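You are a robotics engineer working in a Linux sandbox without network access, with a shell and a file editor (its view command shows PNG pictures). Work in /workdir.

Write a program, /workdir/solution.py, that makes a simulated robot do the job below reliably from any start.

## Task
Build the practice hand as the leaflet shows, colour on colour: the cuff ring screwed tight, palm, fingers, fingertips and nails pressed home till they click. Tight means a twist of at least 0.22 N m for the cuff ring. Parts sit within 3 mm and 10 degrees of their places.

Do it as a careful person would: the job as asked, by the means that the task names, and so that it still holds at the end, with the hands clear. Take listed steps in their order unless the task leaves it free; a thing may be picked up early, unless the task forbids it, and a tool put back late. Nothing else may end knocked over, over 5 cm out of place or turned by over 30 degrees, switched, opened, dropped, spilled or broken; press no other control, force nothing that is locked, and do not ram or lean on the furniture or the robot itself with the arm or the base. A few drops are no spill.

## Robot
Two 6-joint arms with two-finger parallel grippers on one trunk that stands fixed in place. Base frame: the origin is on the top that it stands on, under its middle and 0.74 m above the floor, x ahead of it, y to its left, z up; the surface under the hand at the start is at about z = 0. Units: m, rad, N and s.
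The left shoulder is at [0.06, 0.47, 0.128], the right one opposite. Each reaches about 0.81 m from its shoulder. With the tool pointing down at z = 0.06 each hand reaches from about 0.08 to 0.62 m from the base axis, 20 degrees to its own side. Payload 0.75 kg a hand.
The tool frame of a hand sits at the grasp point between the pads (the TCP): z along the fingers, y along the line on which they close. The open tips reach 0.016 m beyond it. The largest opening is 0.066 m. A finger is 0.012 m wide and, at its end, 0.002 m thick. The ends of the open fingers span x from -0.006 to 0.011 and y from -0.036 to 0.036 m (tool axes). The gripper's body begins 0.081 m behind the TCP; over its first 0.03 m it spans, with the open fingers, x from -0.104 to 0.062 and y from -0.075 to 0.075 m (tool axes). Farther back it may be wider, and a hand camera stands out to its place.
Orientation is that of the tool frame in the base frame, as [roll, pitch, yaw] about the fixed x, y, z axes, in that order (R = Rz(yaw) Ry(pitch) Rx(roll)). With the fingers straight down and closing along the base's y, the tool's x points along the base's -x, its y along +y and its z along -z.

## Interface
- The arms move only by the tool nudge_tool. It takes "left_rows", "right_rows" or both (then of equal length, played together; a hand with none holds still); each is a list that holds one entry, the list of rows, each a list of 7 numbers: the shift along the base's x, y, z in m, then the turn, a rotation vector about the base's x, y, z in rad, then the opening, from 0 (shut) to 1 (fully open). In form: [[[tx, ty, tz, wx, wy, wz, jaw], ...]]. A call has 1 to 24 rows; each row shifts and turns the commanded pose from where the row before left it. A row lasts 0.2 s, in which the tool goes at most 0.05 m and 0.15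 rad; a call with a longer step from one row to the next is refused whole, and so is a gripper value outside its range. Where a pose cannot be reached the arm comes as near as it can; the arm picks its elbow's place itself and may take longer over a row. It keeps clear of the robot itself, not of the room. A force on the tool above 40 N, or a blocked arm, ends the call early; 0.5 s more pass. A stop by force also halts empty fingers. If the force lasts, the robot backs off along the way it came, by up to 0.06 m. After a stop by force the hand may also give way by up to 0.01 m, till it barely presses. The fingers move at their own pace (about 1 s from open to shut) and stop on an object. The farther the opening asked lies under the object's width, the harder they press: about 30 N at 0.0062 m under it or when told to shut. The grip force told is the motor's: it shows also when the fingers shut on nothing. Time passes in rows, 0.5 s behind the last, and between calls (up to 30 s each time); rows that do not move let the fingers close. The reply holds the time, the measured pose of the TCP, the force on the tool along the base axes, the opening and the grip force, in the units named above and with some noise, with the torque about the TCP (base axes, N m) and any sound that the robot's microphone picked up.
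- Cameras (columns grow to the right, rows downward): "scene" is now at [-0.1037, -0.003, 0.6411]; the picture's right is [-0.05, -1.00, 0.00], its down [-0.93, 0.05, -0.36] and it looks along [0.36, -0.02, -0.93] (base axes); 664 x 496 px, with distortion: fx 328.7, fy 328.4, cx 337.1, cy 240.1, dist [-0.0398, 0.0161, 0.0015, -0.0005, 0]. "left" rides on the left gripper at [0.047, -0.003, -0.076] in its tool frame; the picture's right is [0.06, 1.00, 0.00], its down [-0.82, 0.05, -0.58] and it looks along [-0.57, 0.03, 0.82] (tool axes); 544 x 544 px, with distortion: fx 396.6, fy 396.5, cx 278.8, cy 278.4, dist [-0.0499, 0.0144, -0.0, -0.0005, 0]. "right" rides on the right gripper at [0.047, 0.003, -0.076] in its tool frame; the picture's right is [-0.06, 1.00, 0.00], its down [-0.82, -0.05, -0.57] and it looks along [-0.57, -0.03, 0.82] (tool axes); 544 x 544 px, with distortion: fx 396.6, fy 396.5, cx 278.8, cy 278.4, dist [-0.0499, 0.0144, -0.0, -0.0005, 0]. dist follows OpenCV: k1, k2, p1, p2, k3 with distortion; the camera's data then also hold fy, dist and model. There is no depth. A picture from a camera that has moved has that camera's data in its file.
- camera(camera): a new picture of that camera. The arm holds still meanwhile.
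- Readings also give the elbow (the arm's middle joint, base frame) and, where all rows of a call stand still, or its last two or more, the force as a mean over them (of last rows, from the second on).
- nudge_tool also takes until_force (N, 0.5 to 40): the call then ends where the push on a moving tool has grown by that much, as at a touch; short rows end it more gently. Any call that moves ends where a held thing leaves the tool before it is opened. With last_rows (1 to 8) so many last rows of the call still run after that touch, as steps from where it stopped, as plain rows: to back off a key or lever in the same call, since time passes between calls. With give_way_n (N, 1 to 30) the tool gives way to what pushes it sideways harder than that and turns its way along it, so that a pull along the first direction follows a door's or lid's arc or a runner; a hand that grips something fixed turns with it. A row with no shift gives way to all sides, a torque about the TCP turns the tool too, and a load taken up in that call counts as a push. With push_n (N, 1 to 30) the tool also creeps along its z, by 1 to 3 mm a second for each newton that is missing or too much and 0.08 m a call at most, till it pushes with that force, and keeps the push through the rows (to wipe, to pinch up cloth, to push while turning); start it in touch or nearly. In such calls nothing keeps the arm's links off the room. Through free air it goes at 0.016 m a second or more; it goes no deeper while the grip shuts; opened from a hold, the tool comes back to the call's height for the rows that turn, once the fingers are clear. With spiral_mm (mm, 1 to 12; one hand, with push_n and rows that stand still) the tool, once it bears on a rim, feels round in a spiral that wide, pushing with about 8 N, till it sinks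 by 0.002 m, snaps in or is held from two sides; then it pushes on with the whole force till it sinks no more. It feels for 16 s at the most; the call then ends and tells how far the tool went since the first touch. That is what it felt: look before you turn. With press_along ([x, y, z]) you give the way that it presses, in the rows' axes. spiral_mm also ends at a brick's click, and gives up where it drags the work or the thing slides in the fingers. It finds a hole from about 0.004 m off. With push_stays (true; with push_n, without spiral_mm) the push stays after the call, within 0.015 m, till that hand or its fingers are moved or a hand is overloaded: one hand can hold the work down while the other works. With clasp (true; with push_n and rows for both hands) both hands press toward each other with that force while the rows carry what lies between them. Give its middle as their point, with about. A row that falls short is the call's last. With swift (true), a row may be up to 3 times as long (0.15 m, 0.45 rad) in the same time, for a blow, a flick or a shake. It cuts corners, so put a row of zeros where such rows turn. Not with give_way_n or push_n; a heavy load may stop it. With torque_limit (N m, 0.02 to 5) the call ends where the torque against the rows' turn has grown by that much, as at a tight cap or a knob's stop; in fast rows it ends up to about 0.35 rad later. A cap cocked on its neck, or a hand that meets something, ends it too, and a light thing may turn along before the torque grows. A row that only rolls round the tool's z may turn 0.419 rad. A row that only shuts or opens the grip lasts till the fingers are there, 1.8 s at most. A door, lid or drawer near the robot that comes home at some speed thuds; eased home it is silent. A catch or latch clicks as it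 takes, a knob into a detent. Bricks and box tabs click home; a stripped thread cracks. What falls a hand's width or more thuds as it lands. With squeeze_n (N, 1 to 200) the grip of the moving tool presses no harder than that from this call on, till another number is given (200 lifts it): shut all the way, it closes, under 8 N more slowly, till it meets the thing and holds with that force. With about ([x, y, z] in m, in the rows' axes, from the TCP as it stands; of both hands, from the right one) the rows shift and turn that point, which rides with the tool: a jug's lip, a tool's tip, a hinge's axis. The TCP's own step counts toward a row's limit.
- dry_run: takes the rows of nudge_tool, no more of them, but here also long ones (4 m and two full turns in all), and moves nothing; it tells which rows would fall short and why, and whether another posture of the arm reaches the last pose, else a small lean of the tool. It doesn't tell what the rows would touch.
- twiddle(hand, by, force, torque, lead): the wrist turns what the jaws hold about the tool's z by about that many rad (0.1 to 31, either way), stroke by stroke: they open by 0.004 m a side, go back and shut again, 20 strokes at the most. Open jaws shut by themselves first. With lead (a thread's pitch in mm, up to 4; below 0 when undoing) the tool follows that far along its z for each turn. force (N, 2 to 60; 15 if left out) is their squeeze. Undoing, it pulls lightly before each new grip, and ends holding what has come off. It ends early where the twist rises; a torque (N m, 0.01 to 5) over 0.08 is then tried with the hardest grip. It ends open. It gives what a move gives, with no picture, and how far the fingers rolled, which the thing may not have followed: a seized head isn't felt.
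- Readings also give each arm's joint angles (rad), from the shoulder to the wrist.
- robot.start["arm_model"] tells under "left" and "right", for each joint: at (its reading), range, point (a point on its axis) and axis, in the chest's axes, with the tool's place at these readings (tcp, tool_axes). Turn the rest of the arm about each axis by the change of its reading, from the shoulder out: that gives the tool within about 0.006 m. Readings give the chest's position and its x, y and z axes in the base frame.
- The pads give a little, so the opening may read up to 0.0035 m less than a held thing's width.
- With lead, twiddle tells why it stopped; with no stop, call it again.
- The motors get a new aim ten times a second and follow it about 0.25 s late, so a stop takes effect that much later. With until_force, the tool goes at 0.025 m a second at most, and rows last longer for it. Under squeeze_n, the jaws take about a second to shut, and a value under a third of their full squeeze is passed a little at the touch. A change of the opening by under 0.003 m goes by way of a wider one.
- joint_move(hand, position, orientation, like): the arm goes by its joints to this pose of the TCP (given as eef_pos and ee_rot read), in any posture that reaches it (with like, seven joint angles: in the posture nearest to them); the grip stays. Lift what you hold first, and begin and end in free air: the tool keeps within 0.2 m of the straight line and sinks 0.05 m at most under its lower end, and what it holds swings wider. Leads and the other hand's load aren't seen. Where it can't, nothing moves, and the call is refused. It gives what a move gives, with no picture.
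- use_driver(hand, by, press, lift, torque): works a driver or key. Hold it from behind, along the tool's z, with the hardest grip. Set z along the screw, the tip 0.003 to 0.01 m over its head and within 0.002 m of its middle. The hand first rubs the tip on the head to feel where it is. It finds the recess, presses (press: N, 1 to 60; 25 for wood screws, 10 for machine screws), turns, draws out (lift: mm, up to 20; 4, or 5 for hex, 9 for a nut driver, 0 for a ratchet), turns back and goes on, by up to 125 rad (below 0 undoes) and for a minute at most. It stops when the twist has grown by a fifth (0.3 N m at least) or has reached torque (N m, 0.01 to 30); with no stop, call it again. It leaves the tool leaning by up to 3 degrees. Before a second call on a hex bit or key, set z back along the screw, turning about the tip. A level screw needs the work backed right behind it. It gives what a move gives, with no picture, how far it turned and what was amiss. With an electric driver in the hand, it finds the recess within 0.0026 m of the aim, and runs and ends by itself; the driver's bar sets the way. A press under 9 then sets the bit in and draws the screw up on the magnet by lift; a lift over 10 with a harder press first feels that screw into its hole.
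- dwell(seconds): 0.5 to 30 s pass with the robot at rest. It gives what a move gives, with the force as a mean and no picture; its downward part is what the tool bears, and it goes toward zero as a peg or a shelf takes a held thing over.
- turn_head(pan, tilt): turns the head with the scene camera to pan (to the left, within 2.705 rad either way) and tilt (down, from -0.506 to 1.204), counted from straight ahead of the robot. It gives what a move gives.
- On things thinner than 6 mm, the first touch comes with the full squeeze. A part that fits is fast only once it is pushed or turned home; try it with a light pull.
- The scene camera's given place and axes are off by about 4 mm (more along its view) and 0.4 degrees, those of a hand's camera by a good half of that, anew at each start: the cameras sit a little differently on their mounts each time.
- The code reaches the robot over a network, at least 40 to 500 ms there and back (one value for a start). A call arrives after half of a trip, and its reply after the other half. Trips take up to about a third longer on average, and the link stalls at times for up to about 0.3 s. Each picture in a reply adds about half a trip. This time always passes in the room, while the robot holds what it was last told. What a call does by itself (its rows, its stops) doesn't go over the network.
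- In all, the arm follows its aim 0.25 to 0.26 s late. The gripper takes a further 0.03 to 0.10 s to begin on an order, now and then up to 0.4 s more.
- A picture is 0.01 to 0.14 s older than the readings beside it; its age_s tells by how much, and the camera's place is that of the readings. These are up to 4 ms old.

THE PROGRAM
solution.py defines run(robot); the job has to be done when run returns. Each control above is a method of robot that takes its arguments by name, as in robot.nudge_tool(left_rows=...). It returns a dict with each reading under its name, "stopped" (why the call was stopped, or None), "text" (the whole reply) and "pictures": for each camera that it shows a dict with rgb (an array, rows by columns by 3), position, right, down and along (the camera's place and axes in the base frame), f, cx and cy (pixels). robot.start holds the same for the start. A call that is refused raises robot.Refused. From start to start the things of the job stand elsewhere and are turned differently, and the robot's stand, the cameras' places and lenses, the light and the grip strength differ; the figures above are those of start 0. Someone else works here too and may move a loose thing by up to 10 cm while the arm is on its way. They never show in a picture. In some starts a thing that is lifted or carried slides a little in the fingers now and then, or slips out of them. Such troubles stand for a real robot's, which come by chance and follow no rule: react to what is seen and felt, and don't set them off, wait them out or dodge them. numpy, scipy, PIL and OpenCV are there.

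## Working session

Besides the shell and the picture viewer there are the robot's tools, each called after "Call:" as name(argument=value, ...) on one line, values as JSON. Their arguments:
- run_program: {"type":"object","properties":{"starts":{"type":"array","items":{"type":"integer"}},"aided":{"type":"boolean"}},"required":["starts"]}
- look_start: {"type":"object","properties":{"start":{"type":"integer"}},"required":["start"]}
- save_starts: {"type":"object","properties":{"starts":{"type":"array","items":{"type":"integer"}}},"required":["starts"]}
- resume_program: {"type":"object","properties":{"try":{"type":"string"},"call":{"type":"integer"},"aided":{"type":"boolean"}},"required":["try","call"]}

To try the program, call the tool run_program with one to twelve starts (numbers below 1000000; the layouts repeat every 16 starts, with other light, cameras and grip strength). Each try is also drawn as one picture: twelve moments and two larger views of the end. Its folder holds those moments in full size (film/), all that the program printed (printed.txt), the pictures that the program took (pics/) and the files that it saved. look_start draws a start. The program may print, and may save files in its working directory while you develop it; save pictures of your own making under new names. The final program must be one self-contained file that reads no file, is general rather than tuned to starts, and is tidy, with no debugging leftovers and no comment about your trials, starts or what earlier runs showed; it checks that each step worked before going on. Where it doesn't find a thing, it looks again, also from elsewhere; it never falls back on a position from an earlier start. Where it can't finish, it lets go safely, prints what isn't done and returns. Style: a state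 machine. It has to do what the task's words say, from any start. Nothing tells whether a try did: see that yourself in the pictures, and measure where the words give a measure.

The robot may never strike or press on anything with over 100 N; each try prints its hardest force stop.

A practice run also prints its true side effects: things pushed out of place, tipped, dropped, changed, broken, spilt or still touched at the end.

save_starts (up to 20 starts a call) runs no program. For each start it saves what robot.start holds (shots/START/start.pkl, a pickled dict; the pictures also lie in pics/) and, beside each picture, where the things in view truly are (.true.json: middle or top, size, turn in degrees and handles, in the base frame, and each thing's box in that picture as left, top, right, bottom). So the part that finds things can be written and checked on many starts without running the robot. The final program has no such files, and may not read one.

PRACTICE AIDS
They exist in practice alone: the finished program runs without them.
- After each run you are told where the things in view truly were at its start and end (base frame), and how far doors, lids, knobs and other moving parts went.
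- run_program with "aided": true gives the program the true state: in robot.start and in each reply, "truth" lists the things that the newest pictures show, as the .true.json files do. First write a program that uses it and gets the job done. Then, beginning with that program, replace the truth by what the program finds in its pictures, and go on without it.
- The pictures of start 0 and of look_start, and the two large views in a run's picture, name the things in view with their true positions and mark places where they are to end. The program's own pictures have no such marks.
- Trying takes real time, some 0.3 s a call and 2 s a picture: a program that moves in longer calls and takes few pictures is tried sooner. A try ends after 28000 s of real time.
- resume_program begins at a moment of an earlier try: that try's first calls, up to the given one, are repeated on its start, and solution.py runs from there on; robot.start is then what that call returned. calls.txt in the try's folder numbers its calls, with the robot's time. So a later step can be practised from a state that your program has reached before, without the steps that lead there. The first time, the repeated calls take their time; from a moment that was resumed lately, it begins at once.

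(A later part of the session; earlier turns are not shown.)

```bash
cd /workdir && cat > t3.sh <<'EOF'
for d in runs/$1; do echo "== $d"; grep -E '^TRY|^RAKED|^DROP|^the |HAND_OVER|grip [0-9]+ w|Trace|Error|lift F' $d/log.txt | sed -E -e 's/down in tool \[[^]]*\]//; s/way in nail \[[^]]*\]//; s/ [0-9]+ w([0-9.]+) f[0-9]+/ \1/; s/ b[0-9]+ ->\([^)]*\)//; s/the [a-z]+ nail [0-9]+:?//; s/ nail//g; s/TRY //; s/grip//; s/stopped in row [0-9]+ \([a-z]+ hand\): the force on the tool passed its limit//; s/is not where it was/LOST/; s/  */ /g' | cut -c1-60 | awk '/^TAKE|^RAKE |^DROP/{printf "\n"} {printf "%s|", $0}'; echo; done
EOF
bash t3.sh '038*'; grep -h 'passed its limit' runs/038_start{5,11}/log.txt | grep nudge | cut -c1-110
```

```text
== runs/038_start1
 2.8|
DROP|
RAKE green up z 3| 0.0|RAKED green wanted [-12. 69.] got [-12. 75.] up|
TAKE green soft level roll -3 up r 8.9 L90 Arm| 25.4| 25.4| the green LOST|
TAKE green level roll -1 up r 9.0 L-90 Arm| 13.9|#170 HAND_OVER |
TAKE green soft roll -0 up l 8.3 L90 Arm| 21.1| 21.1| the green LOST|
TAKE green soft roll -1 up r 8.8 L-90 Arm| 23.9| 23.9| the green LOST|
TAKE green soft level roll 0 up l 8.8 L-90 Arm| 22.3| 22.3| the green LOST|
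TAKE green soft level roll 1 up r 11.2 L90 Arm| 27.6| 27.6| the green LOST|
TAKE green roll -0 up l 11.3 L90 Arm| 13.9|#289 HAND_OVER |
TAKE green level roll 0 up l 10.8 L90 Arm| 13.9|#316 HAND_OVER |
RAKE green up z 3| 0.0|RAKED green wanted [35. 0.] got [31. 3.] up|
TAKE green level roll 0 up l 11.0 L90 Arm| 13.9|#373 HAND_OVER | 1.5| the green is stuck| the right arm was stopped: stopped in row 1 (right hand): t| 0.0| 0.0|
== runs/038_start11
 2.3| the right arm does not reach there| 2.3| 2.6| the right arm does not reach there| 2.6| 2.6|
DROP|
RAKE green up z 3| 0.0| the right arm was stopped: at 43 N (the readings are from a|RAKED green wanted [-18. 30.] got [-11. -6.] up|
TAKE green soft level roll -4 up r 8.9 L90 Arm| 17.7| 17.7|#203 HAND_OVER | 2.6| the green LOST|
TAKE green soft roll -5 down l 8.5 L90 Arm| the left arm was stopped: at 45 N (the readings are from af|
TAKE green roll -5 down l 9.3 L-90 Arm| the left arm was stopped: at 47 N (the readings are from af|
TAKE green soft roll -5 down l 11.2 L90 Arm| the left arm was stopped: at 45 N (the readings are from af|
TAKE green soft roll -3 down l 11.2 L-90 Arm| the left arm was stopped: at 43 N (the readings are from af|
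TAKE green level roll -2 down l 13.3 L90 Arm| 13.6|#342 HAND_OVER | 3.2| 2.3|
DROP|
RAKE blue up z 3| 0.0|RAKED blue wanted [ 35. -61.] got [ 33. -56.] up|
TAKE blue roll -4 up r 9.7 L90 Arm| the right arm was stopped: at 57 N (the readings are from a|
TAKE blue level roll -3 up r 9.8 L-90 Arm| the right arm was stopped: at 40 N (the readings are from a|
TAKE blue soft level roll -2 up r 12.0 L90 Arm| 18.3| 18.3| the blue LOST|
TAKE blue level roll -0 up r 11.4 L-90 Arm| the right arm was stopped: at 46 N (the readings are from a|
TAKE blue soft level roll -0 up r 13.8 L90 Arm| 26.7| 26.7| the blue LOST|
== runs/038_start5
 3.6|
DROP|
RAKE red down z 4| 0.0|RAKED red wanted [33. 12.] got [ 4. -29.] down|
TAKE red roll -12 down r 15.4 L-90 Arm| the red LOST|
TAKE red level roll -12 down r 19.0 L90 Arm| the right arm was stopped: at 51 N (the readings are from a|
TAKE red level roll -12 down r 18.7 L-90 Arm| 15.2|#184 HAND_OVER | 2.6| the red LOST|
TAKE red soft level roll -11 down l 9.4 L90 Arm| 16.2| 16.2|#253 HAND_OVER | 3.6| 2.6|
DROP|
RAKE purple up z 1| 0.0|RAKED purple wanted [-35. 0.] got [-36. 9.] up|
TAKE purple roll -0 up r 9.8 L90 Arm| 11.9|#355 HAND_OVER |
TAKE purple soft level roll -0 up l 8.3 L90 Arm| 12.5| 12.5|#383 HAND_OVER | 2.3| the left arm was stopped: stopped in row 2 (right hand): th| 0.0| 0.0|
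TAKE purple roll -2 up r 8.2 L90 Arm| 11.9|#439 HAND_OVER | 1.7| the purple LOST|
TAKE purple soft roll 11 down l 10.1 L90 Arm| 12.5| 12.5|#506 HAND_OVER | 2.6|
== runs/038_start7
 3.2|
DROP|
RAKE red up z 3| 0.0|RAKED red wanted [ 35. -61.] got [ 36. -59.] up|
TAKE red soft roll 5 up r 8.5 L90 Arm| 16.5| 16.5|#163 HAND_OVER |
RAKE red up z 4| 0.0|RAKED red wanted [-35. -61.] got [-37. -58.] up|
TAKE red soft roll 4 up r 9.1 L90 Arm| 16.2| 16.2|#215 HAND_OVER |
TAKE red roll 2 up r 8.6 L90 Arm| 15.4|#241 HAND_OVER |
RAKE red up z 3| 0.0|RAKED red wanted [35. 0.] got [36. 9.] up|
TAKE red soft roll 6 up r 9.3 L90 Arm| 16.2| 16.2|#293 HAND_OVER |
TAKE red level roll 0 up r 8.3 L90 Arm| 15.4|#319 HAND_OVER |
TAKE red level roll 2 up r 8.3 L90 Arm| 15.4|#344 HAND_OVER | 3.5| the red LOST|
TAKE red roll -10 down l 9.1 L90 Arm| 15.1|#413 HAND_OVER | 3.8| 2.3|
DROP|
RAKE blue down z 2| 0.0|RAKED blue wanted [ 12. -69.] got [-1. 2.] down|
TAKE blue roll 5 down r 8.8 L90 Arm|
   [163 nudge_tool] stopped in row 1 (right hand): the force on the tool passed its limit at 51 N (the reading
   [173 nudge_tool] stopped in row 5 (right hand): the force on the tool passed its limit at 43 N (the reading
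   [269 nudge_tool] stopped in row 1 (left hand): the force on the tool passed its limit at 45 N (the readings
   [287 nudge_tool] stopped in row 1 (left hand): the force on the tool passed its limit at 47 N (the readings
   [303 nudge_tool] stopped in row 2 (left hand): the force on the tool passed its limit at 45 N (the readings
   [321 nudge_tool] stopped in row 1 (left hand): the force on the tool passed its limit at 43 N (the readings
   [451 nudge_tool] stopped in row 1 (right hand): the force on the tool passed its limit at 57 N (the reading
   [467 nudge_tool] stopped in row 1 (right hand): the force on the tool passed its limit at 40 N (the reading
   [503 nudge_tool] stopped in row 1 (right hand): the force on the tool passed its limit at 46 N (the reading
```

```bash
cd /workdir; ls; wc -l src/*; cat solution.py
```

```text
__pycache__
an.py
ba.pkl
ba2.py
build.py
dev.py
dim.json
dim0.py
e1.py
ed.py
ex_drop.py
ex_edge.py
ex_nail.py
ex_rake.py
head.txt
leaflets.pkl
lg.py
lib0.py
lv.py
mont.py
old
ov.py
pics
rec.py
runs
shots
size_head.txt
solution.py
src
st.py
start0
t.py
t2.py
t3.sh
ta.py
th.py
tp.py
tpalm.py
ts.py
v
    96 src/a_geo.py
   246 src/b_shape.py
   308 src/c_see.py
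   309 src/d_arm.py
   237 src/e_world.py
   239 src/f_space.py
   438 src/g_plan.py
   280 src/h_find.py
    83 src/i_move.py
   254 src/j_survey.py
   447 src/k_work.py
   216 src/l_job.py
  3153 total
import sys; sys.path.insert(0,'/workdir')
import ex_rake
def run(robot): ex_rake.go(robot)
```

```bash
cd /workdir; cat src/k_work.py
```

```text
# ---------------------------------------------------------------- handling the parts

PUSH = 2.5              # N, one step of pressing
PUSHES = dict(wrist=1, ring=1, palm=8, finger=6, tip=6, nail=9)     # the most steps that a part gets
EMPTY = 0.0005          # the most that jaws shut on nothing read
REST = 1.5              # N, left on a clicked part so that the hand does not pull it off again
FEELERS = (0, 0, 0, 1.3, -1.3, 2.5, -2.5)      # mm off the aim along the line of sight, try by try
NAIL_FEELERS = ((0, 0.4), (0, 1.2), (0, -0.4), (1.3, 0.4), (-1.3, 0.4), (0, 2.1), (0, -1.2), (0, 0.4))  # in the slot's frame
BEARING_DOWN = 0.007    # how far the soft arm is sent below what it is to rest on
RING_REST = 0.004       # how much higher the ring lies before it is screwed
UNSCREWED = np.array([0.0007, 0.0007, 0.001, 1.2 * DEG, 1.2 * DEG, 1 * DEG])
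PITCH = 0.002
WIND_UP = 4.5 * DEG     # how far the wrist winds up before the base follows
TIGHT = 0.36            # N m over what the turning hand's own friction reads


class Lost(Trouble):
    """A thing does not show where it should."""

    def __init__(self, thing):
        super().__init__(f"the {thing.name} is not where it was")
        self.thing = thing


def find_again(world, arm, things, spread):
    """A look at the things, the first of which may have been shifted meanwhile.
    A nail seen edge-on hardly shows; then what it stands in has to do."""
    view, first = arm.picture(), things[0]
    for share in (0.4, 1.5):
        world.belief.loosen(first.chain()[-1], spread * share)
        if world.look(view, things) or first.kind == "nail" and first.on and world.look(view, [first.on]):
            return view
    raise Lost(first)


class Handling:
    """One arm takes one part to its goal."""

    def __init__(self, world, thing, move):
        self.world, self.thing, self.move, self.aborted = world, thing, move, False
        self.nail = thing.kind == "nail"
        self.prick_ears()

    @property
    def arm(self):
        return self.move.arm

    # taking

    def grasp_pose(self):
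        return self.thing.place @ self.move.hold.pose

    def approach(self):
        """Brings the open jaws before the part. False if it is turned otherwise than thought."""
        world, arm, thing = self.world, self.arm, self.thing
        take_turn(world, arm)
        arm.sync()
        travel(world, arm, arm.joints_at(back_off(self.grasp_pose(), 0.055)), self.move.hold.gape / OPENING)
        before, spread = thing.place, resting_spread(thing.chain()[-1].T)
        recheck(world, find_again(world, arm, [thing], spread), thing, spread)
        return norm(gap(thing.place, before) * np.repeat((1 / 0.015, 1 / (12 * DEG)), 3)) < 1

    def close_in(self):
        """A last look, then the hand goes to the part; to rake it, with shut jaws."""
        arm, thing = self.arm, self.thing
        arm.go(back_off(self.grasp_pose(), 0.025))
        find_again(self.world, arm, [thing], resting_spread(thing.chain()[-1].T) / 4)
        for distance in (0.012, 0.004):
            arm.go(back_off(self.grasp_pose(), distance), pace=0.4, jaw=arm.jaw * (self.move.hold.width > 0))

    def grasp(self):
        arm, thing = self.arm, self.thing
        self.close_in()
        if not arm.settle(self.grasp_pose(), PADS, 0.001, 4):
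            raise Lost(thing)
        if self.nail and thing.on is None:
            self.touch_ground()
        arm.grip(0)
        if not max(self.move.hold.width - 0.006, EMPTY) < arm.width < self.move.hold.width + 0.004:
            raise Lost(thing)
        self.take_over()

    def take_over(self):
        """From now on the part rides in the jaws, which have centred it."""
        arm, thing = self.arm, self.thing
        T = inv(arm.T) @ thing.place
        T = shifted(T, (0, -(T @ self.move.hold.pose)[1, 3], 0))
        self.world.put(thing.name, T, about_pads(T, PINCHED if self.nail else GRIPPED), arm)
        arm.held = thing

    def touch_ground(self):
        """A nail lies so flat that the jaws' ends must come down till they bear."""
        arm, T = self.arm, self.grasp_pose()
        for _ in range(3):
            height = arm.T[2, 3]
            arm.go(shifted(T, (height - T[2, 3] - BEARING_DOWN) * UP), pace=0.1, free=False)
            if height - arm.T[2, 3] < 0.002:
                break

    def rake(self):
        """Draws the nail along under the shut jaws. How it lies afterwards has to be found out."""
        arm = self.arm
        self.close_in()
        arm.grip(0)
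        arm.settle(shifted(self.grasp_pose(), 0.003 * UP), PADS, 0.001, 3)
        self.touch_ground()
        start, way = arm.T, (self.goal - self.thing.place)[:3, 3] * (1, 1, 0)
        self.world.forget(self.thing)
        arm.follow([arm.joints_at(shifted(start, t * way - BEARING_DOWN * UP))
                    for t in np.linspace(0, 1 + 0.006 / norm(way), 16)], free=False)
        arm.relax()
        for distance in (0.01, 0.04):
            arm.go(back_off(shifted(start, way), distance), pace=0.4)

    def lift(self):
        """False if the part turns out to be held otherwise than planned."""
        arm, start = self.arm, self.arm.T
        for height in (0.008, 0.03):
            arm.go(shifted(start, height * UP), pace=0.3, free=height > 0.01)
        self.see_held(arm.picture())
        return norm(gap(inv(self.thing.T), self.move.hold.pose)[3:]) < 10 * DEG

    def see_held(self, view):
        """Measures how the part sits in the jaws, where it may have slid. False if the jaws hide it."""
        world, thing = self.world, self.thing
        if self.arm.width < EMPTY:
            raise Lost(thing)
        slid = slid_pose(world, view, thing)
        if slid is None:
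            world.belief.loosen(thing, about_pads(thing.T, CREPT))
        else:
            world.put(thing.name, slid, about_pads(slid, 1.5 * GRIPPED), self.arm)
        shows = world.look(view, [thing], alone=True)
        if not shows and not self.nail:
            raise Lost(thing)
        return shows

    def hand_over(self, offer):
        """The other hand takes a nail by its flat sides, out of the jaws that have it by its edges."""
        world, giver, taker = self.world, self.arm, self.move.on
        hold = Hold(inv(self.move.goal), THIN, gape(THIN))
        take_turn(world, giver)
        travel(world, giver, giver.joints_at(offer))
        self.see_held(giver.picture())
        taker.sync()
        travel(world, taker, taker.joints_at(self.thing.place @ back_off(hold.pose, 0.1)), hold.gape / OPENING)
        if not any(self.pluck(taker, hold) for _ in range(3)):
            raise Trouble("the other hand does not get hold of it")
        self.move, giver.held = self.move._replace(arm=taker, hold=hold), None
        self.take_over()
        giver.grip(loosened(giver.width))
        for distance in (0.015, 0.07):
            giver.go(giver.T @ pose(-distance * UP), pace=0.4)
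        park(world, giver)
        self.see_held(taker.picture())

    def pluck(self, taker, hold):
        """One try to shut the taker's jaws on the offered nail. If it fails they go back."""
        world, thing = self.world, self.thing

        def go(distance, pace):
            taker.go(thing.place @ back_off(hold.pose, distance), pace=pace)

        for distance in (0.055, 0.025):
            go(distance, 0.7)
            world.belief.loosen(thing, about_pads(thing.T, OFFERED))
            world.look(taker.picture(), [thing], alone=True)
        go(0.012, 0.4)
        go(0.004, 0.4)
        if taker.settle(thing.place @ hold.pose, PADS, 0.001, 4):
            taker.grip(0)
            if EMPTY < taker.width < hold.width + 0.003:
                return True
        taker.grip(hold.gape)
        go(0.025, 0.4)
        go(0.1, 0.7)
        self.see_held(self.arm.picture())
        return False

    # putting

    @property
    def goal(self):
        return self.move.goal if self.move.on is None else self.move.on.place @ self.move.goal

    @property
    def entry(self):
        return 0.0 if self.move.on is None else ENTRY[self.thing.kind]

    @property
    def bottom(self):
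        return RING_REST * (self.thing.kind == "ring" and self.move.final)

    @property
    def clicks(self):
        return self.move.final and self.thing.name in CLICKING

    @property
    def error(self):
        return self.thing.place[:3, 3] - self.goal[:3, 3]

    def prick_ears(self):
        self.held_before, self.owed_before = self.world.ears.holding, max(self.world.clicks_owed, 0)

    @property
    def heard(self):
        return self.clicks * (self.world.ears.holding - self.held_before)

    @property
    def clicked(self):
        """While another part still owes its click, one click alone does not tell."""
        return self.heard > self.owed_before

    def tool_at(self, height, aside=0):
        return shifted(self.goal, height * UP + aside) @ inv(self.thing.T)

    def carry(self):
        """Brings the part over its goal, high enough to touch nothing before it has looked."""
        world, arm = self.world, self.arm
        take_turn(world, arm)
        for _ in range(3):
            heights = self.entry + HOVER + np.arange(0.01, 0.07, 0.01)
            q = arm.joints_at(np.array([self.tool_at(height) for height in heights]))
            room = Space(world, arm, load=self.thing).room_at(np.nan_to_num(q), [arm.width])
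            merit = np.where(leeway(q) > 0, np.minimum(room, 0.009) - 0.02 * heights, -1)
            travel(world, arm, q[merit.argmax()] if merit.max() > -1 else arm.joints_at(self.tool_at(self.entry + HOVER)))
            self.aim(STANDING / 3)
            if norm(self.error[:2]) < 0.015 and norm(gap(self.thing.place, self.goal)[3:]) < 12 * DEG:
                break
        while self.error[2] > self.entry + HOVER + 0.02:
            arm.go(self.tool_at(self.error[2] - 0.015))

    def aim(self, spread):
        """Looks at the held part together with the nearest thing that shows of what it goes on."""
        world, view = self.world, self.arm.picture()
        held = [self.thing] * self.see_held(view)
        if self.move.on is None:
            return
        chain = self.move.on.chain()
        for share in (1, 3):
            world.belief.loosen(chain[-1], spread * share)
            if any(world.look(view, held + [landmark], alone=True) for landmark in chain):
                return
        raise Lost(self.move.on)

    def lower(self, bottom, aside=0):
        """Goes down in short steps, till the part is there or does not follow."""
        stride = 0.004 if self.nail and not self.move.final else 0.006
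        while not self.clicked and self.error[2] > bottom + 0.001:
            before = self.error[2]
            self.arm.go(self.tool_at(max(before - stride, bottom - 0.002), aside), pace=0.1, free=False)
            if before - self.error[2] < 0.001:
                break

    def feelers(self):
        """How far off its aim the part is brought down, try by try."""
        if self.nail:
            return MM * np.array(NAIL_FEELERS) @ self.goal[:3, :2].T
        return MM * np.outer(FEELERS, level(heading(self.goal[:3, 3] - (self.arm.T @ self.arm.eye)[:3, 3])))

    def insert(self):
        """Finds the way into the seat; where the part lands on the rim, it is lifted and aimed anew."""
        world, arm, thing, entry = self.world, self.arm, self.thing, self.entry
        deep = min(entry - 0.0018, self.bottom + 0.008) if self.move.final else 0.0028
        for aside in self.feelers():
            arm.go(self.tool_at(entry + HOVER, -0.0015 * self.nail * self.goal[:3, 1]))
            self.aim(STANDING / 30)
            arm.go(self.tool_at(entry + 0.006, aside), pace=0.3)
            self.prick_ears()
            arm.settle(self.tool_at(entry + 0.0025, aside), thing.T[:3, 3], 0.0007, 5)
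            self.lower(self.bottom, aside)
            if self.nail and self.clicks and self.error[2] > 0.003:
                self.press(2)
            if self.clicked or self.error[2] < deep:
                if not self.move.final or self.press_home():
                    return
            elif abs(self.error[2] - entry) < 0.002:
                world.touch(thing, self.move.on, self.error[2] - entry, 0.0004)
            if not self.draw_out():
                return
        raise Trouble(f"the {thing.name} does not go in")

    def press(self, pushes):
        """Presses down harder and harder. The soft wrist would shove the part aside; that is taken back as it shows."""
        arm, after_click = self.arm, 0
        point = PADS if self.nail else self.thing.T[:3, 3]
        start = carry(arm.T, point)
        for _ in range(pushes):
            drift, after_click = (carry(arm.T, point) - start)[:2], after_click + (self.heard > 0)
            if self.clicked or after_click > 3 or norm(drift) > 0.006:
                break
            arm.push(carry(arm.T, point), -PUSH * UP, -drift)

    def press_home(self):
        """Presses on the part, and thereby on all that is under it. Whether it is all the way in."""
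        self.press(PUSHES[self.thing.kind])
        return self.clicked or self.error[2] < self.bottom + 0.003 and (self.heard > 0 or not self.clicks)

    def draw_out(self):
        """Lifts the part straight up, till it is clear of its seat. False if it has clicked home meanwhile."""
        self.arm.relax()
        for _ in range(int(self.entry / 0.005) + 4):
            if self.error[2] > self.entry + 0.004:
                return True
            if self.clicked:
                return False
            self.arm.go(shifted(self.arm.T, 0.007 * UP), pace=0.3, free=False)
        raise Trouble(f"the {self.thing.name} is stuck")

    def set_down(self):
        self.arm.go(self.tool_at(0.008), pace=0.4)
        self.lower(-0.004)

    def let_go(self):
        """Leaves the part where it is meant to be, and looks whether it stays."""
        world, arm, thing, move = self.world, self.arm, self.thing, self.move
        pops = world.ears.pops
        arm.relax(REST * self.clicks)
        if world.ears.pops > pops:
            self.prick_ears()
            self.press_home()
        if move.on is None:
            world.put(thing.name, shifted(move.goal, self.error * (1, 1, 0)), resting_spread(move.goal) / 2)
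        else:
            spread = SEATED if self.heard > 0 else UNCLICKED if self.clicks else UNSCREWED if self.bottom else IN_SLOT
            world.put(thing.name, shifted(move.goal, self.bottom * UP), spread, move.on)
        arm.held, start = None, arm.T
        arm.grip(loosened(move.hold.width))
        for distance in (0.012, 0.035):
            arm.go(back_off(start, distance), pace=0.4)
        find_again(world, arm, [thing], STANDING / 3)

    # when it goes wrong

    def still_holds(self):
        self.arm.grip(0)
        return self.arm.width > max(self.move.hold.width - 0.008, EMPTY)

    def abort(self):
        """Gets the part clear of its goal, to be set down elsewhere. False if it is home after all."""
        self.aborted = True
        return norm(self.error[:2]) > 0.01 or self.draw_out()

    def abandon(self):
        """Lowers the part onto whatever is under it and lets go; where it then is has to be found out."""
        world, arm = self.world, self.arm
        try:
            for _ in range(30 * self.still_holds()):
                height = arm.T[2, 3]
                arm.go(shifted(arm.T, -0.009 * UP), pace=0.3, free=False)
                if height - arm.T[2, 3] < 0.003:
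                    break
        except Trouble:
            arm.relax()
        arm.held = None
        world.forget(self.thing)


class Turning:
    """The upright hand turns the base or the ring with its last joint, stroke by stroke."""

    def __init__(self, world, planner):
        self.world, self.planner, self.arm, self.twists = world, planner, None, [0.1]

    def take_hold(self, name, angle):
        """Grips for a turn by the angle (clockwise). Gives how much of it there is room for."""
        world, base = self.world, self.world["base"]
        stroke = self.planner.rolling(name, base.place)
        if stroke is None:
            raise Unreachable(f"no hand has room to turn the {name}")
        arm, (least, most) = stroke[0], stroke[1][:, 5]
        self.arm, angle = arm, np.clip(angle, least - most, most - least)
        first = np.clip(0, least + abs(angle) / 2, most - abs(angle) / 2) - angle / 2

        def tool_at(height):
            return over_axis(arm, base.place[:3, 3] * (1, 1, 0) + (ROLL_HEIGHT[name] + height) * UP, first)

        take_turn(world, arm)
        travel(world, arm, arm.joints_at(tool_at(0.055)), 1.0)
        for height, spread in ((0.03, STANDING), (0.012, STANDING / 5)):
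            find_again(world, arm, [base], spread)
            arm.go(tool_at(height))
        arm.go(tool_at(0.004), pace=0.3)
        if not arm.settle(tool_at(0), PADS, 0.0008, 4):
            raise Lost(world[name])
        arm.grip(0)
        if abs(arm.width - 2 * MM * (DIM["base"][2] if name == "base" else DIM["ring"][0])) > 0.004:
            raise Lost(world[name])
        return angle

    def release(self):
        arm = self.arm
        arm.relax()
        arm.grip(OPENING)
        arm.go(shifted(arm.T, 0.015 * UP), pace=0.4)
        arm.go(shifted(arm.T, 0.04 * UP))

    def move_base(self, goal):
        """One stroke toward the goal, with the base gripped by its boss."""
        world, base = self.world, self.world["base"]
        turn = gap(base.place, goal)[5]
        angle = self.take_hold("base", turn + WIND_UP * np.sign(turn))
        arm, grip = self.arm, inv(self.arm.T) @ base.place
        arm.roll(angle, pace=0.5)
        for _ in range(16):
            step = (goal - arm.T @ grip)[:3, 3] * (1, 1, 0)
            if norm(step) < 0.012:
                break
            arm.push(arm.T[:3, 3], 2 * step / norm(step))
        turn = rot_z(WIND_UP * np.sign(angle) - angle) @ base.place[:3, :3]
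        world.put("base", pose((arm.T @ grip)[:3, 3] * (1, 1, 0), turn), STANDING * (0.5, 0.5, 1, 1, 1, 3))
        self.release()
        if not recheck(world, arm.picture(), base, STANDING)[0]:
            raise Lost(base)

    def screw(self, angle):
        """One stroke on the ring. Gives how far it has turned, and whether it is tight."""
        angle = self.take_hold("ring", angle)
        arm, start, tight = self.arm, self.arm.q[5], False
        if angle < 0:
            arm.roll(angle, PITCH * angle / (2 * np.pi), pace=0.5)
        arm.push(arm.T[:3, 3], -PUSH * UP)
        for _ in range(15):
            more = min(start + angle - arm.q[5], 0.8)
            if tight or more < 0.1:
                break
            if arm.roll(more, PITCH * more / (2 * np.pi), pace=0.5, torque_limit=0.15):
                self.twists.append(arm.torque[2])
            else:
                tight = self.tighten(start + angle)
        turned = arm.q[5] - start
        self.release()
        return turned, tight

    def tighten(self, end):
        """Creeps on. True once the twist is high enough, or stays up while the jaws slip."""
        arm, twists = self.arm, []
        arm.relax()
        arm.push(arm.T[:3, 3], -2 * PUSH * UP)
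        while len(twists) < 14 and arm.q[5] < end:
            arm.roll(2.5 * DEG)
            twists.append(arm.torque[2] - np.median(self.twists))
            if len(twists) > 2 and min(twists[-2:]) > TIGHT:
                return True
            if len(twists) > 4 and max(twists[-3:]) < 0.1:
                return False
        return len(twists) > 8 and np.median(twists[-6:]) > 0.7 * TIGHT
```

```bash
cd /workdir; cat src/d_arm.py; cat src/l_job.py
```

```text
# ---------------------------------------------------------------- the arms

UPPER_ARM = np.array([0.05955, 0.0, 0.3])
FOREARM, HAND = 0.3, 0.2
LOWEST = np.array([-3.05, -1.81, 0.04, -3.05, 0.15, -3.05])
HIGHEST = np.array([3.05, 1.22, 3.1, 3.05, 2.199, 3.05])
STIFFNESS = np.array([43.0, 265.0, 227.0, 10.0, 37.0, 10.4])       # N m per rad
SAG = np.array([0.0, 2.23, 2.12, 12.0, 8.8, 0.0]) * DEG            # per metre that the hand's weight has as a lever
SLACK = np.array([0.31, 0.04, 0.02, 0.1, 0.08, 0.32]) * DEG        # what a joint's friction holds back without load
OPENING = 0.066
DOWN = np.diag([-1.0, 1.0, -1.0])


class Trouble(Exception):
    """A step did not go as planned."""


class Unreachable(Trouble):
    """No way leads there."""


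def links(shoulder, q):
    """The tool's pose, and a point on each joint's axis and that axis."""
    waist = rot_z(q[..., 0])
    upper = waist @ rot_y(q[..., 1])
    fore = upper @ rot_y(q[..., 2]) @ rot_z(q[..., 3])
    tool = fore @ rot_y(q[..., 4]) @ rot_z(q[..., 5])
    elbow = shoulder + upper @ UPPER_ARM
    wrist = elbow + FOREARM * fore[..., 2]
    root = shoulder + 0 * elbow
    return (pose(wrist + HAND * tool[..., 2], tool), np.stack([root, root, elbow, wrist, wrist, wrist], -2),
            np.stack([waist[..., 2], waist[..., 1], waist[..., 1], fore[..., 2], fore[..., 1], tool[..., 2]], -2))


def jacobian(shoulder, q, point):
    _, points, axes = links(shoulder, q)
    return np.r_[np.cross(axes, point - points).T, axes.T]


def joints_for(shoulder, T):
    """The joint angles for one pose or many; NaN where the arm is too short."""
    R = T[..., :3, :3]
    w = T[..., :3, 3] - HAND * R[..., 2] - shoulder
    waist, out = np.arctan2(w[..., 1], w[..., 0]), np.hypot(w[..., 0], w[..., 1])
    upper, crook = norm(UPPER_ARM), np.arctan2(UPPER_ARM[0], UPPER_ARM[2])
    c = ((w * w).sum(-1) - upper ** 2 - FOREARM ** 2) / (2 * upper * FOREARM)
    bend = np.arccos(np.where(np.abs(c) < 1, c, np.nan))
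    lift = np.arctan2(out, w[..., 2]) - np.arctan2(FOREARM * np.sin(bend), upper + FOREARM * np.cos(bend))
    cw, sw, cp, sp = np.cos(waist), np.sin(waist), np.cos(lift + bend), np.sin(lift + bend)
    x, y, z = (np.einsum("...i,...ij->...j", np.stack(axis, -1), R)
               for axis in ((cw * cp, sw * cp, -sp), (-sw, cw, 0 * cw), (cw * sp, sw * sp, cp)))
    return np.stack([waist, lift - crook, bend + crook, np.arctan2(y[..., 2], x[..., 2]),
                     np.arccos(np.clip(z[..., 2], -1, 1)), np.arctan2(z[..., 1], -z[..., 0])], -1)


def lag_of(q):
    """How far the command must lead the joints against the arm's weight, and how much more against friction."""
    T, points, _ = links(np.zeros(3), q)
    sag = SAG * jacobian(np.zeros(3), q, points[3] + 0.03 * T[:3, 2])[2]
    return sag, SLACK + 0.64 * np.abs(sag)


def leeway(q):
    """How far the joints are from their limits, a stretched elbow counting as one."""
    return np.nan_to_num(np.minimum(np.minimum(q - LOWEST, HIGHEST - q).min(-1), q[..., 2] - 0.5), nan=-9)


class Belief:
    """The joint covariance of all that is estimated. Each owner holds its own mean and can shift it."""

    def __init__(self):
        self.slots, self.P = {}, np.zeros((0, 0))

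    def reset(self, owner, spread):
        if owner not in self.slots:
            self.slots[owner] = slice(len(self.P), len(self.P) + len(spread))
            self.P = np.pad(self.P, (0, len(spread)))
        self.fade(owner, np.zeros(len(spread)), spread)

    def drop(self, owner):
        slot = self.slots.pop(owner)
        self.P = np.delete(np.delete(self.P, slot, 0), slot, 1)
        size = slot.stop - slot.start
        self.slots = {other: s if s.start < slot.start else slice(s.start - size, s.stop - size)
                      for other, s in self.slots.items()}

    def fade(self, owner, keep, spread):
        slot = self.slots[owner]
        self.P[slot] *= keep[:, None]
        self.P[:, slot] *= keep
        self.P[slot, slot] += covariance(spread)

    def loosen(self, owner, spread):
        self.fade(owner, np.ones(len(spread)), spread)

    def spread(self, owner):
        return np.sqrt(np.diag(self.P)[self.slots[owner]])

    def map(self, owners):
        """How the owners' poses follow from the state."""
        G = np.zeros((6 * len(owners), len(self.P)))
        for k, owner in enumerate(owners):
            G[6 * k:6 * k + 6, self.slots[owner]] = owner.sway()
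        return G

    def learn(self, G, prior, step, posterior):
        gain = np.linalg.solve(prior, G @ self.P).T
        self.P -= gain @ (prior - posterior) @ gain.T
        self.P = (self.P + self.P.T) / 2
        change = gain @ step
        for owner, slot in self.slots.items():
            owner.shift(change[slot])


def covariance(spread):
    spread = np.asarray(spread, float)
    return np.diag(spread ** 2) if spread.ndim == 1 else spread


class Ears:
    """Counts the clicks of parts going home and the pops of parts coming loose."""

    def __init__(self):
        self.clicks = self.pops = 0

    @property
    def holding(self):
        return self.clicks - self.pops

    def listen(self, reply):
        for heard in re.findall(r"heard: (.*)", reply["text"]):
            self.clicks += len(re.findall(r"\b(snap|click)", heard))
            self.pops += len(re.findall(r"\bpop", heard))
        return reply


class Arm:
    """One arm. T is the true pose of its jaws: the readings, with the errors learnt so far."""

    PLAY = 0.12 * DEG

    def __init__(self, robot, side, belief, ears):
        self.robot, self.side, self.belief, self.ears = robot, side, belief, ears
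        start = robot.start
        self.shoulder = np.array(start["chest position"]) + start["arm_model"][side]["point"][1]
        self.unlearn()
        self.bias, self.jaw, self.held, self.q, self.aim = np.zeros(6), 1.0, None, None, None
        self.jaws, self.refusals = Body(None, np.eye(4), self), []
        self.take(start)
        self.eye = inv(self.told) @ camera_pose(start["pictures"][side])

    def unlearn(self):
        self.offsets, self.play, self.flange = np.zeros(6), np.zeros(6), pose([0.0016, 0.0009, 0.001])
        self.belief.reset(self, np.r_[np.array([1.5, 1, 1, 3.5, 2, 3]) * DEG, [self.PLAY] * 6,
                                      [1.2 * MM] * 3, [0.25 * DEG] * 3])

    @property
    def place(self):
        return self.T

    def chain(self):
        return [self]

    def shift(self, step):
        self.offsets, self.play = self.offsets + step[:6], self.play + step[6:12]
        self.flange = nudged(self.flange, step[12:])
        self.T = self.pose_at(self.q)

    def sway(self):
        J = jacobian(self.shoulder, self.q + self.offsets, self.T[:3, 3])
        return np.c_[J, J, np.kron(np.eye(2), self.T[:3, :3])]

    def pose_at(self, q):
        return links(self.shoulder, q + self.offsets + self.play)[0] @ self.flange

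    def joints_at(self, T):
        """The joint readings at which the jaws truly have this pose."""
        return joints_for(self.shoulder, T @ inv(self.flange)) - self.offsets - self.play

    def take(self, reply):
        self.reply = reply
        self.force, self.torque = np.array(reply[self.side + "_wrist_force"]), np.array(reply[self.side + "_torque"])
        self.width = reply[self.side + "_grip_width"]
        self.jaws.shape = jaws_shape(self.width)
        turn = Rotation.from_euler("xyz", reply[self.side + "_ee_rot"]).as_matrix()
        self.is_at(pose(reply[self.side + "_eef_pos"], turn))

    def is_at(self, told):
        self.told = told
        q = joints_for(self.shoulder, told)
        if np.isnan(q).any():
            q = self.q
        if self.q is not None:
            keep = np.exp(-np.abs(q - self.q).max() / 0.15 - 0.01)
            self.play = self.play * keep
            self.belief.fade(self, np.r_[np.ones(6), [keep] * 6, np.ones(6)],
                             np.r_[[0.02 * DEG * (1 - keep)] * 6, [self.PLAY * np.sqrt(1 - keep ** 2)] * 6, np.zeros(6)])
        self.q = q
        self.T = self.pose_at(q)

    def call(self, tool, **arguments):
        self.take(self.ears.listen(getattr(self.robot, tool)(**arguments)))

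    def sync(self):
        """Sets the command to a known pose: the one at which the arm stays where it is."""
        self.aim, self.bias = self.q + lag_of(self.q)[0], np.zeros(6)
        T = links(self.shoulder, self.aim)[0]
        try:
            self.call("joint_move", hand=self.side, position=T[:3, 3].tolist(),
                      orientation=Rotation.from_matrix(T[:3, :3]).as_euler("xyz").tolist(),
                      like=self.reply[self.side + "_joint angles"])
        except self.robot.Refused:
            pass

    def send(self, rows, **options):
        """False if the torque limit ended the rows; any other stop is trouble."""
        for k in range(0, len(rows), 24):
            self.call("nudge_tool", **{self.side + "_rows": [np.array(rows[k:k + 24]).tolist()]}, **options)
            stop, text = self.reply["stopped"], self.reply["text"]
            if stop or "would meet" in text:
                self.aim = self.q.copy()
                if "now the measured one" not in text:
                    self.sync()
                if not stop:
                    self.refusals.append(self.q)
                    raise Unreachable(f"the {self.side} arm would meet the robot")
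                if "torque" not in stop:
                    raise Trouble(f"the {self.side} arm was stopped: {stop}")
                return False
        return True

    def command(self, aims, jaw=None, pace=1.0, rest=0, **options):
        """Takes the command through these joint angles."""
        self.jaw = self.jaw if jaw is None else jaw
        rows = []
        for a, b in zip([self.aim] + list(aims), aims):
            count = 1
            while True:
                poses = links(self.shoulder, np.linspace(a, b, count + 1))[0]
                steps = np.array([gap(B, A) for A, B in zip(poses, poses[1:])])
                over = max(norm(steps[:, :3]).max() / 0.047, norm(steps[:, 3:]).max() / 0.143,
                           np.abs(b - a).max() / count / 0.2) / pace
                if over <= 1:
                    break
                count = int(np.ceil(count * over))
            rows += [np.r_[step, self.jaw] for step in steps]
        self.aim = np.array(aims[-1])
        return self.send(rows + [np.r_[np.zeros(6), self.jaw]] * rest, **options)

    def follow(self, path, free=True, **options):
        """Takes the joints through these readings, with the command ahead of their friction and sag.
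        What error is left after moves through free air, as from a load, is learnt as a bias."""
        sag, slack = lag_of(self.q)
        aims, lead = [], np.clip((self.aim - self.q - sag - self.bias) / slack, -1, 1)
        for last, q in zip([self.q] + list(path), path):
            way, (sag, slack) = np.clip((q - last) / (0.12 * DEG), -1, 1), lag_of(q)
            lead = lead + np.abs(way) * (np.sign(way) - lead)
            aims.append(q + sag + self.bias + lead * slack)
        self.command(aims, **options)
        if free and np.abs(self.q - q).max() < 1.5 * DEG:
            self.bias = self.bias + 0.25 * (q - self.q) * (np.abs(way) == 1)

    def line(self, T, pitch=0.02):
        """Joint readings along the straight way to T."""
        step = gap(T, self.T)
        count = int(np.ceil(max(norm(step[:3]) / pitch, norm(step[3:]) / (5 * pitch), 1)))
        return [self.joints_at(nudged(self.T, step * k / count)) for k in range(1, count + 1)]

    def go(self, T, pitch=0.02, **options):
        path = self.line(T, pitch)
        if leeway(np.array(path)).min() < -0.1:
            raise Unreachable(f"the {self.side} arm is at the end of a joint")
        self.follow(path, **options)

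    def settle(self, T, point, tolerance, tries):
        """Repeats a move till this point of the tool is at its place. False if it stays far off."""
        def error():
            return norm((carry(T, point) - carry(self.T, point)) * (1, 1, 0.4))

        for _ in range(tries):
            if error() > tolerance:
                self.go(T)
        return error() < 0.0025

    def give(self, point, force):
        """How far each soft joint gives under a force at the point."""
        return jacobian(self.shoulder, self.q, point)[:3].T @ force / STIFFNESS

    def push(self, point, force, back=(0, 0)):
        """Adds this force at the point, and the one that brings the point back sideways by so much."""
        J = jacobian(self.shoulder, self.q, point)[:2]
        self.command([self.aim + self.give(point, force + np.r_[np.linalg.solve(J / STIFFNESS @ J.T, back), 0])])

    def relax(self, bearing=0.0):
        """Takes all force off the tool, but for so many newtons downward."""
        self.command([self.q + lag_of(self.q)[0] + self.bias + self.give(self.T[:3, 3], -bearing * UP)])

    def roll(self, angle, sink=0.0, **options):
        """Turns the last joint alone (clockwise, looking along the fingers), going down a little."""
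        aim = joints_for(self.shoulder, shifted(links(self.shoulder, self.aim)[0], -sink * UP))
        return self.command([np.r_[aim[:5], self.aim[5] + angle]], **options)

    def grip(self, width):
        self.jaw = min(width / OPENING, 1.0)
        self.send([np.r_[np.zeros(6), self.jaw]] * 2)

    def picture(self):
        reply = self.ears.listen(self.robot.camera(camera=self.side))
        return View(reply["pictures"][self.side], self, self.eye)
# ---------------------------------------------------------------- the state machine

State = Enum("State", "READY SURVEY CHOOSE TURN_BASE SCREW APPROACH RAKE GRASP HAND_OVER CARRY PUT PRESS "
                      "LET_GO RECOVER INSPECT FINISH END")
PATIENCE = 14           # setbacks that one step may have
HOPELESS = 90           # the cost from which a move leads nowhere


class Job:
    """Each state is a method that gives the next state. Trouble in any of them leads to RECOVER."""

    def __init__(self, robot):
        self.world = World(robot)
        self.surveyor, self.planner = Survey(self.world), Planner(self.world)
        self.turning, self.handling = Turning(self.world, self.planner), None
        self.task, self.setbacks, self.doubted = "finding the parts", Counter(), []
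        self.base_goal, self.strokes, self.screwed, self.tight = None, 0, 0.0, False
        self.pressed, self.last, self.owed = Counter(), None, 0

    def run(self):
        state = State.READY
        while state is not State.END:
            try:
                state = getattr(self, state.name.lower())()
            except (Trouble, self.world.robot.Refused) as trouble:
                state = self.set_back(trouble, state)

    def set_back(self, trouble, state):
        print(f"{self.task}: {trouble}")
        self.setbacks[self.task] += 1
        if isinstance(trouble, Lost):
            self.doubted.append(trouble.thing)
        if self.handling:
            self.planner.failures.append((self.handling.thing.name, self.handling.move))
        if self.setbacks[self.task] > PATIENCE + 3:
            return State.END if state is State.FINISH else State.FINISH
        return State.RECOVER

    def ready(self):
        for arm in self.world.arms:
            self.world.find_jaws(arm)
            arm.sync()
        self.world.strangers = [(pose([0.3, 0, 0.06]), (0.25, 0.36, 0.06), 0)]
        return State.SURVEY

    def survey(self):
        self.surveyor.run(self.doubted)
        self.doubted = []
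        return State.CHOOSE

    def choose(self):
        world, planner, self.handling = self.world, self.planner, None
        if not world.is_seated("ring"):
            self.screwed, self.tight = 0.0, False
        elif not self.tight:
            return State.SCREW
        if world.clicks_owed > self.owed and world.is_seated(self.last) and self.pressed[self.last] < 2:
            return State.PRESS
        self.owed = max(world.clicks_owed, 0)
        names = next(filter(None, ([name for name in step if not world.is_seated(name)] for step in STEPS)), None)
        if names is None:
            return State.INSPECT if self.owed else State.FINISH
        if names == ["wrist"] and self.base_is_amiss():
            return State.TURN_BASE
        found = [name for name in names if name in world.things]
        if not found:
            self.task = f"finding the {names[0]}"
            self.setbacks[self.task] += 3
            return State.SURVEY if self.setbacks[self.task] < PATIENCE else State.FINISH
        options, base = [], world["base"].place
        for name in planner.order(names, base, {name: planner.fetching(name, base) for name in names})[1]:
            if name in found and all(move.cost > 12 for _, move in options):
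                options.append((name, planner.move(world[name], planner.taking(world[name]))))
        name, move = min(options, key=lambda option: option[1].cost)
        self.task = f"the {name}"
        if move.cost > HOPELESS:
            self.doubted.append(world[name])
            self.setbacks[self.task] += 2
            raise Unreachable("no hand can bring it to its place")
        self.handling = Handling(world, world[name], move)
        return State.APPROACH

    def base_is_amiss(self):
        """Whether the base should first be turned so that the hands reach all its places well."""
        world = self.world
        if self.base_goal is None or norm((self.base_goal - world["base"].place)[:3, 3]) > 0.05:
            self.base_goal = self.planner.place_for_base()
        step = gap(self.base_goal, world["base"].place)
        return self.strokes < 6 and (abs(step[5]) > 8 * DEG or norm(step[:3]) > 0.02)

    def turn_base(self):
        self.task, self.strokes = "the base", self.strokes + 1
        self.turning.move_base(self.base_goal)
        return State.CHOOSE

    def screw(self):
        world, self.task = self.world, "the ring"
        turned, tight = self.turning.screw(2 * np.pi)
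        self.screwed += turned
        if tight and self.screwed < 1.2 * np.pi:
            self.screwed += self.turning.screw(-self.screwed - 0.5)[0]
            raise Trouble("it went on askew")
        if not tight and self.screwed > 10 * np.pi:
            self.screwed = 0.0
            raise Lost(world["ring"])
        rest = 0 if tight else max(RING_REST - PITCH * self.screwed / (2 * np.pi), 0)
        world.put("ring", shifted(seat_of("ring")[1], rest * UP), UNSCREWED, world["base"])
        if tight:
            self.tight = True
            world.put("wrist", seat_of("wrist")[1], SEATED * (2, 2, 1, 1, 1, 4), world["base"])
            find_again(world, self.turning.arm, [world["ring"], world["wrist"]], STANDING)
        return State.CHOOSE

    def approach(self):
        if self.handling.approach():
            return State.GRASP if self.handling.move.hold.width else State.RAKE
        self.setbacks[self.task] += 0.5
        return State.CHOOSE if self.setbacks[self.task] < PATIENCE else State.FINISH

    def rake(self):
        self.handling.rake()
        self.setbacks[self.task] += 1
        return State.SURVEY

    def grasp(self):
        self.handling.grasp()
        return self.onward() if self.handling.lift() else self.plan_anew(direct=True)

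    def onward(self):
        return State.HAND_OVER if isinstance(self.handling.move.on, Arm) else State.CARRY

    def plan_anew(self, direct):
        handling = self.handling
        move = self.planner.move(handling.thing, self.planner.holding(handling.thing), direct)
        handling.move = move if move.cost < np.inf else self.planner.shedding(handling.thing, handling.move)
        return self.onward()

    def hand_over(self):
        self.handling.hand_over(self.planner.meeting(self.handling.thing, self.handling.move))
        return self.plan_anew(direct=True)

    def carry(self):
        self.handling.carry()
        return State.PUT

    def put(self):
        if self.handling.move.on is None:
            self.handling.set_down()
        else:
            self.handling.insert()
        return State.LET_GO

    def press(self):
        """A click is missing: the last part is pressed again, and with it all that carries it."""
        self.task = f"the {self.last}"
        self.pressed[self.last] += 1
        move = self.planner.pressing(self.world[self.last])
        if move.cost > HOPELESS:
            return State.CHOOSE
        handling = self.handling = Handling(self.world, self.world[self.last], move)
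        handling.approach()
        handling.grasp()
        handling.prick_ears()
        handling.lower(0)
        handling.press_home()
        return State.LET_GO

    def let_go(self):
        handling = self.handling
        if handling.move.final:
            self.last = handling.thing.name
        else:
            self.setbacks[self.task] += 1
        handling.let_go()
        return State.CHOOSE if self.setbacks[self.task] < PATIENCE else State.FINISH

    def recover(self):
        """Puts down what is still held, frees the hands and takes stock."""
        world, handling = self.world, self.handling
        if handling and handling.arm.held:
            if handling.still_holds() and not handling.aborted:
                if not handling.abort():
                    return State.LET_GO
                return self.plan_anew(direct=False)
            handling.abandon()
        self.handling = None
        for arm in world.arms:
            withdraw(world, arm)
        return State.SURVEY if self.setbacks[self.task] < PATIENCE else State.FINISH

    def inspect(self):
        """All is put on, but a click is missing: either something has come off, or it needs pressing."""
        self.task, self.last = "the last look", min(STEPS[-1], key=lambda name: self.pressed[name])
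        if self.pressed[self.last] >= 2:
            return State.FINISH
        if not self.surveyor.confirm(self.world[self.last]):
            self.doubted += self.world[self.last].chain()
            raise Trouble("something has come off")
        return State.PRESS

    def finish(self):
        undone = [name for name in PARTS if not self.world.is_seated(name)]
        undone += ["screwing the ring tight"] * (not self.tight) + ["a part has not clicked"] * (self.world.clicks_owed > 0)
        print("Not done: " + ", ".join(undone) if undone else "The hand is built.")
        self.task = "clearing the hands"
        self.setbacks[self.task] += 2 * PATIENCE
        if self.handling and self.handling.arm.held:
            self.handling.abandon()
        for arm in self.world.arms:
            withdraw(self.world, arm)
            park(self.world, arm)
        return State.END


def run(robot):
    Job(robot).run()
```

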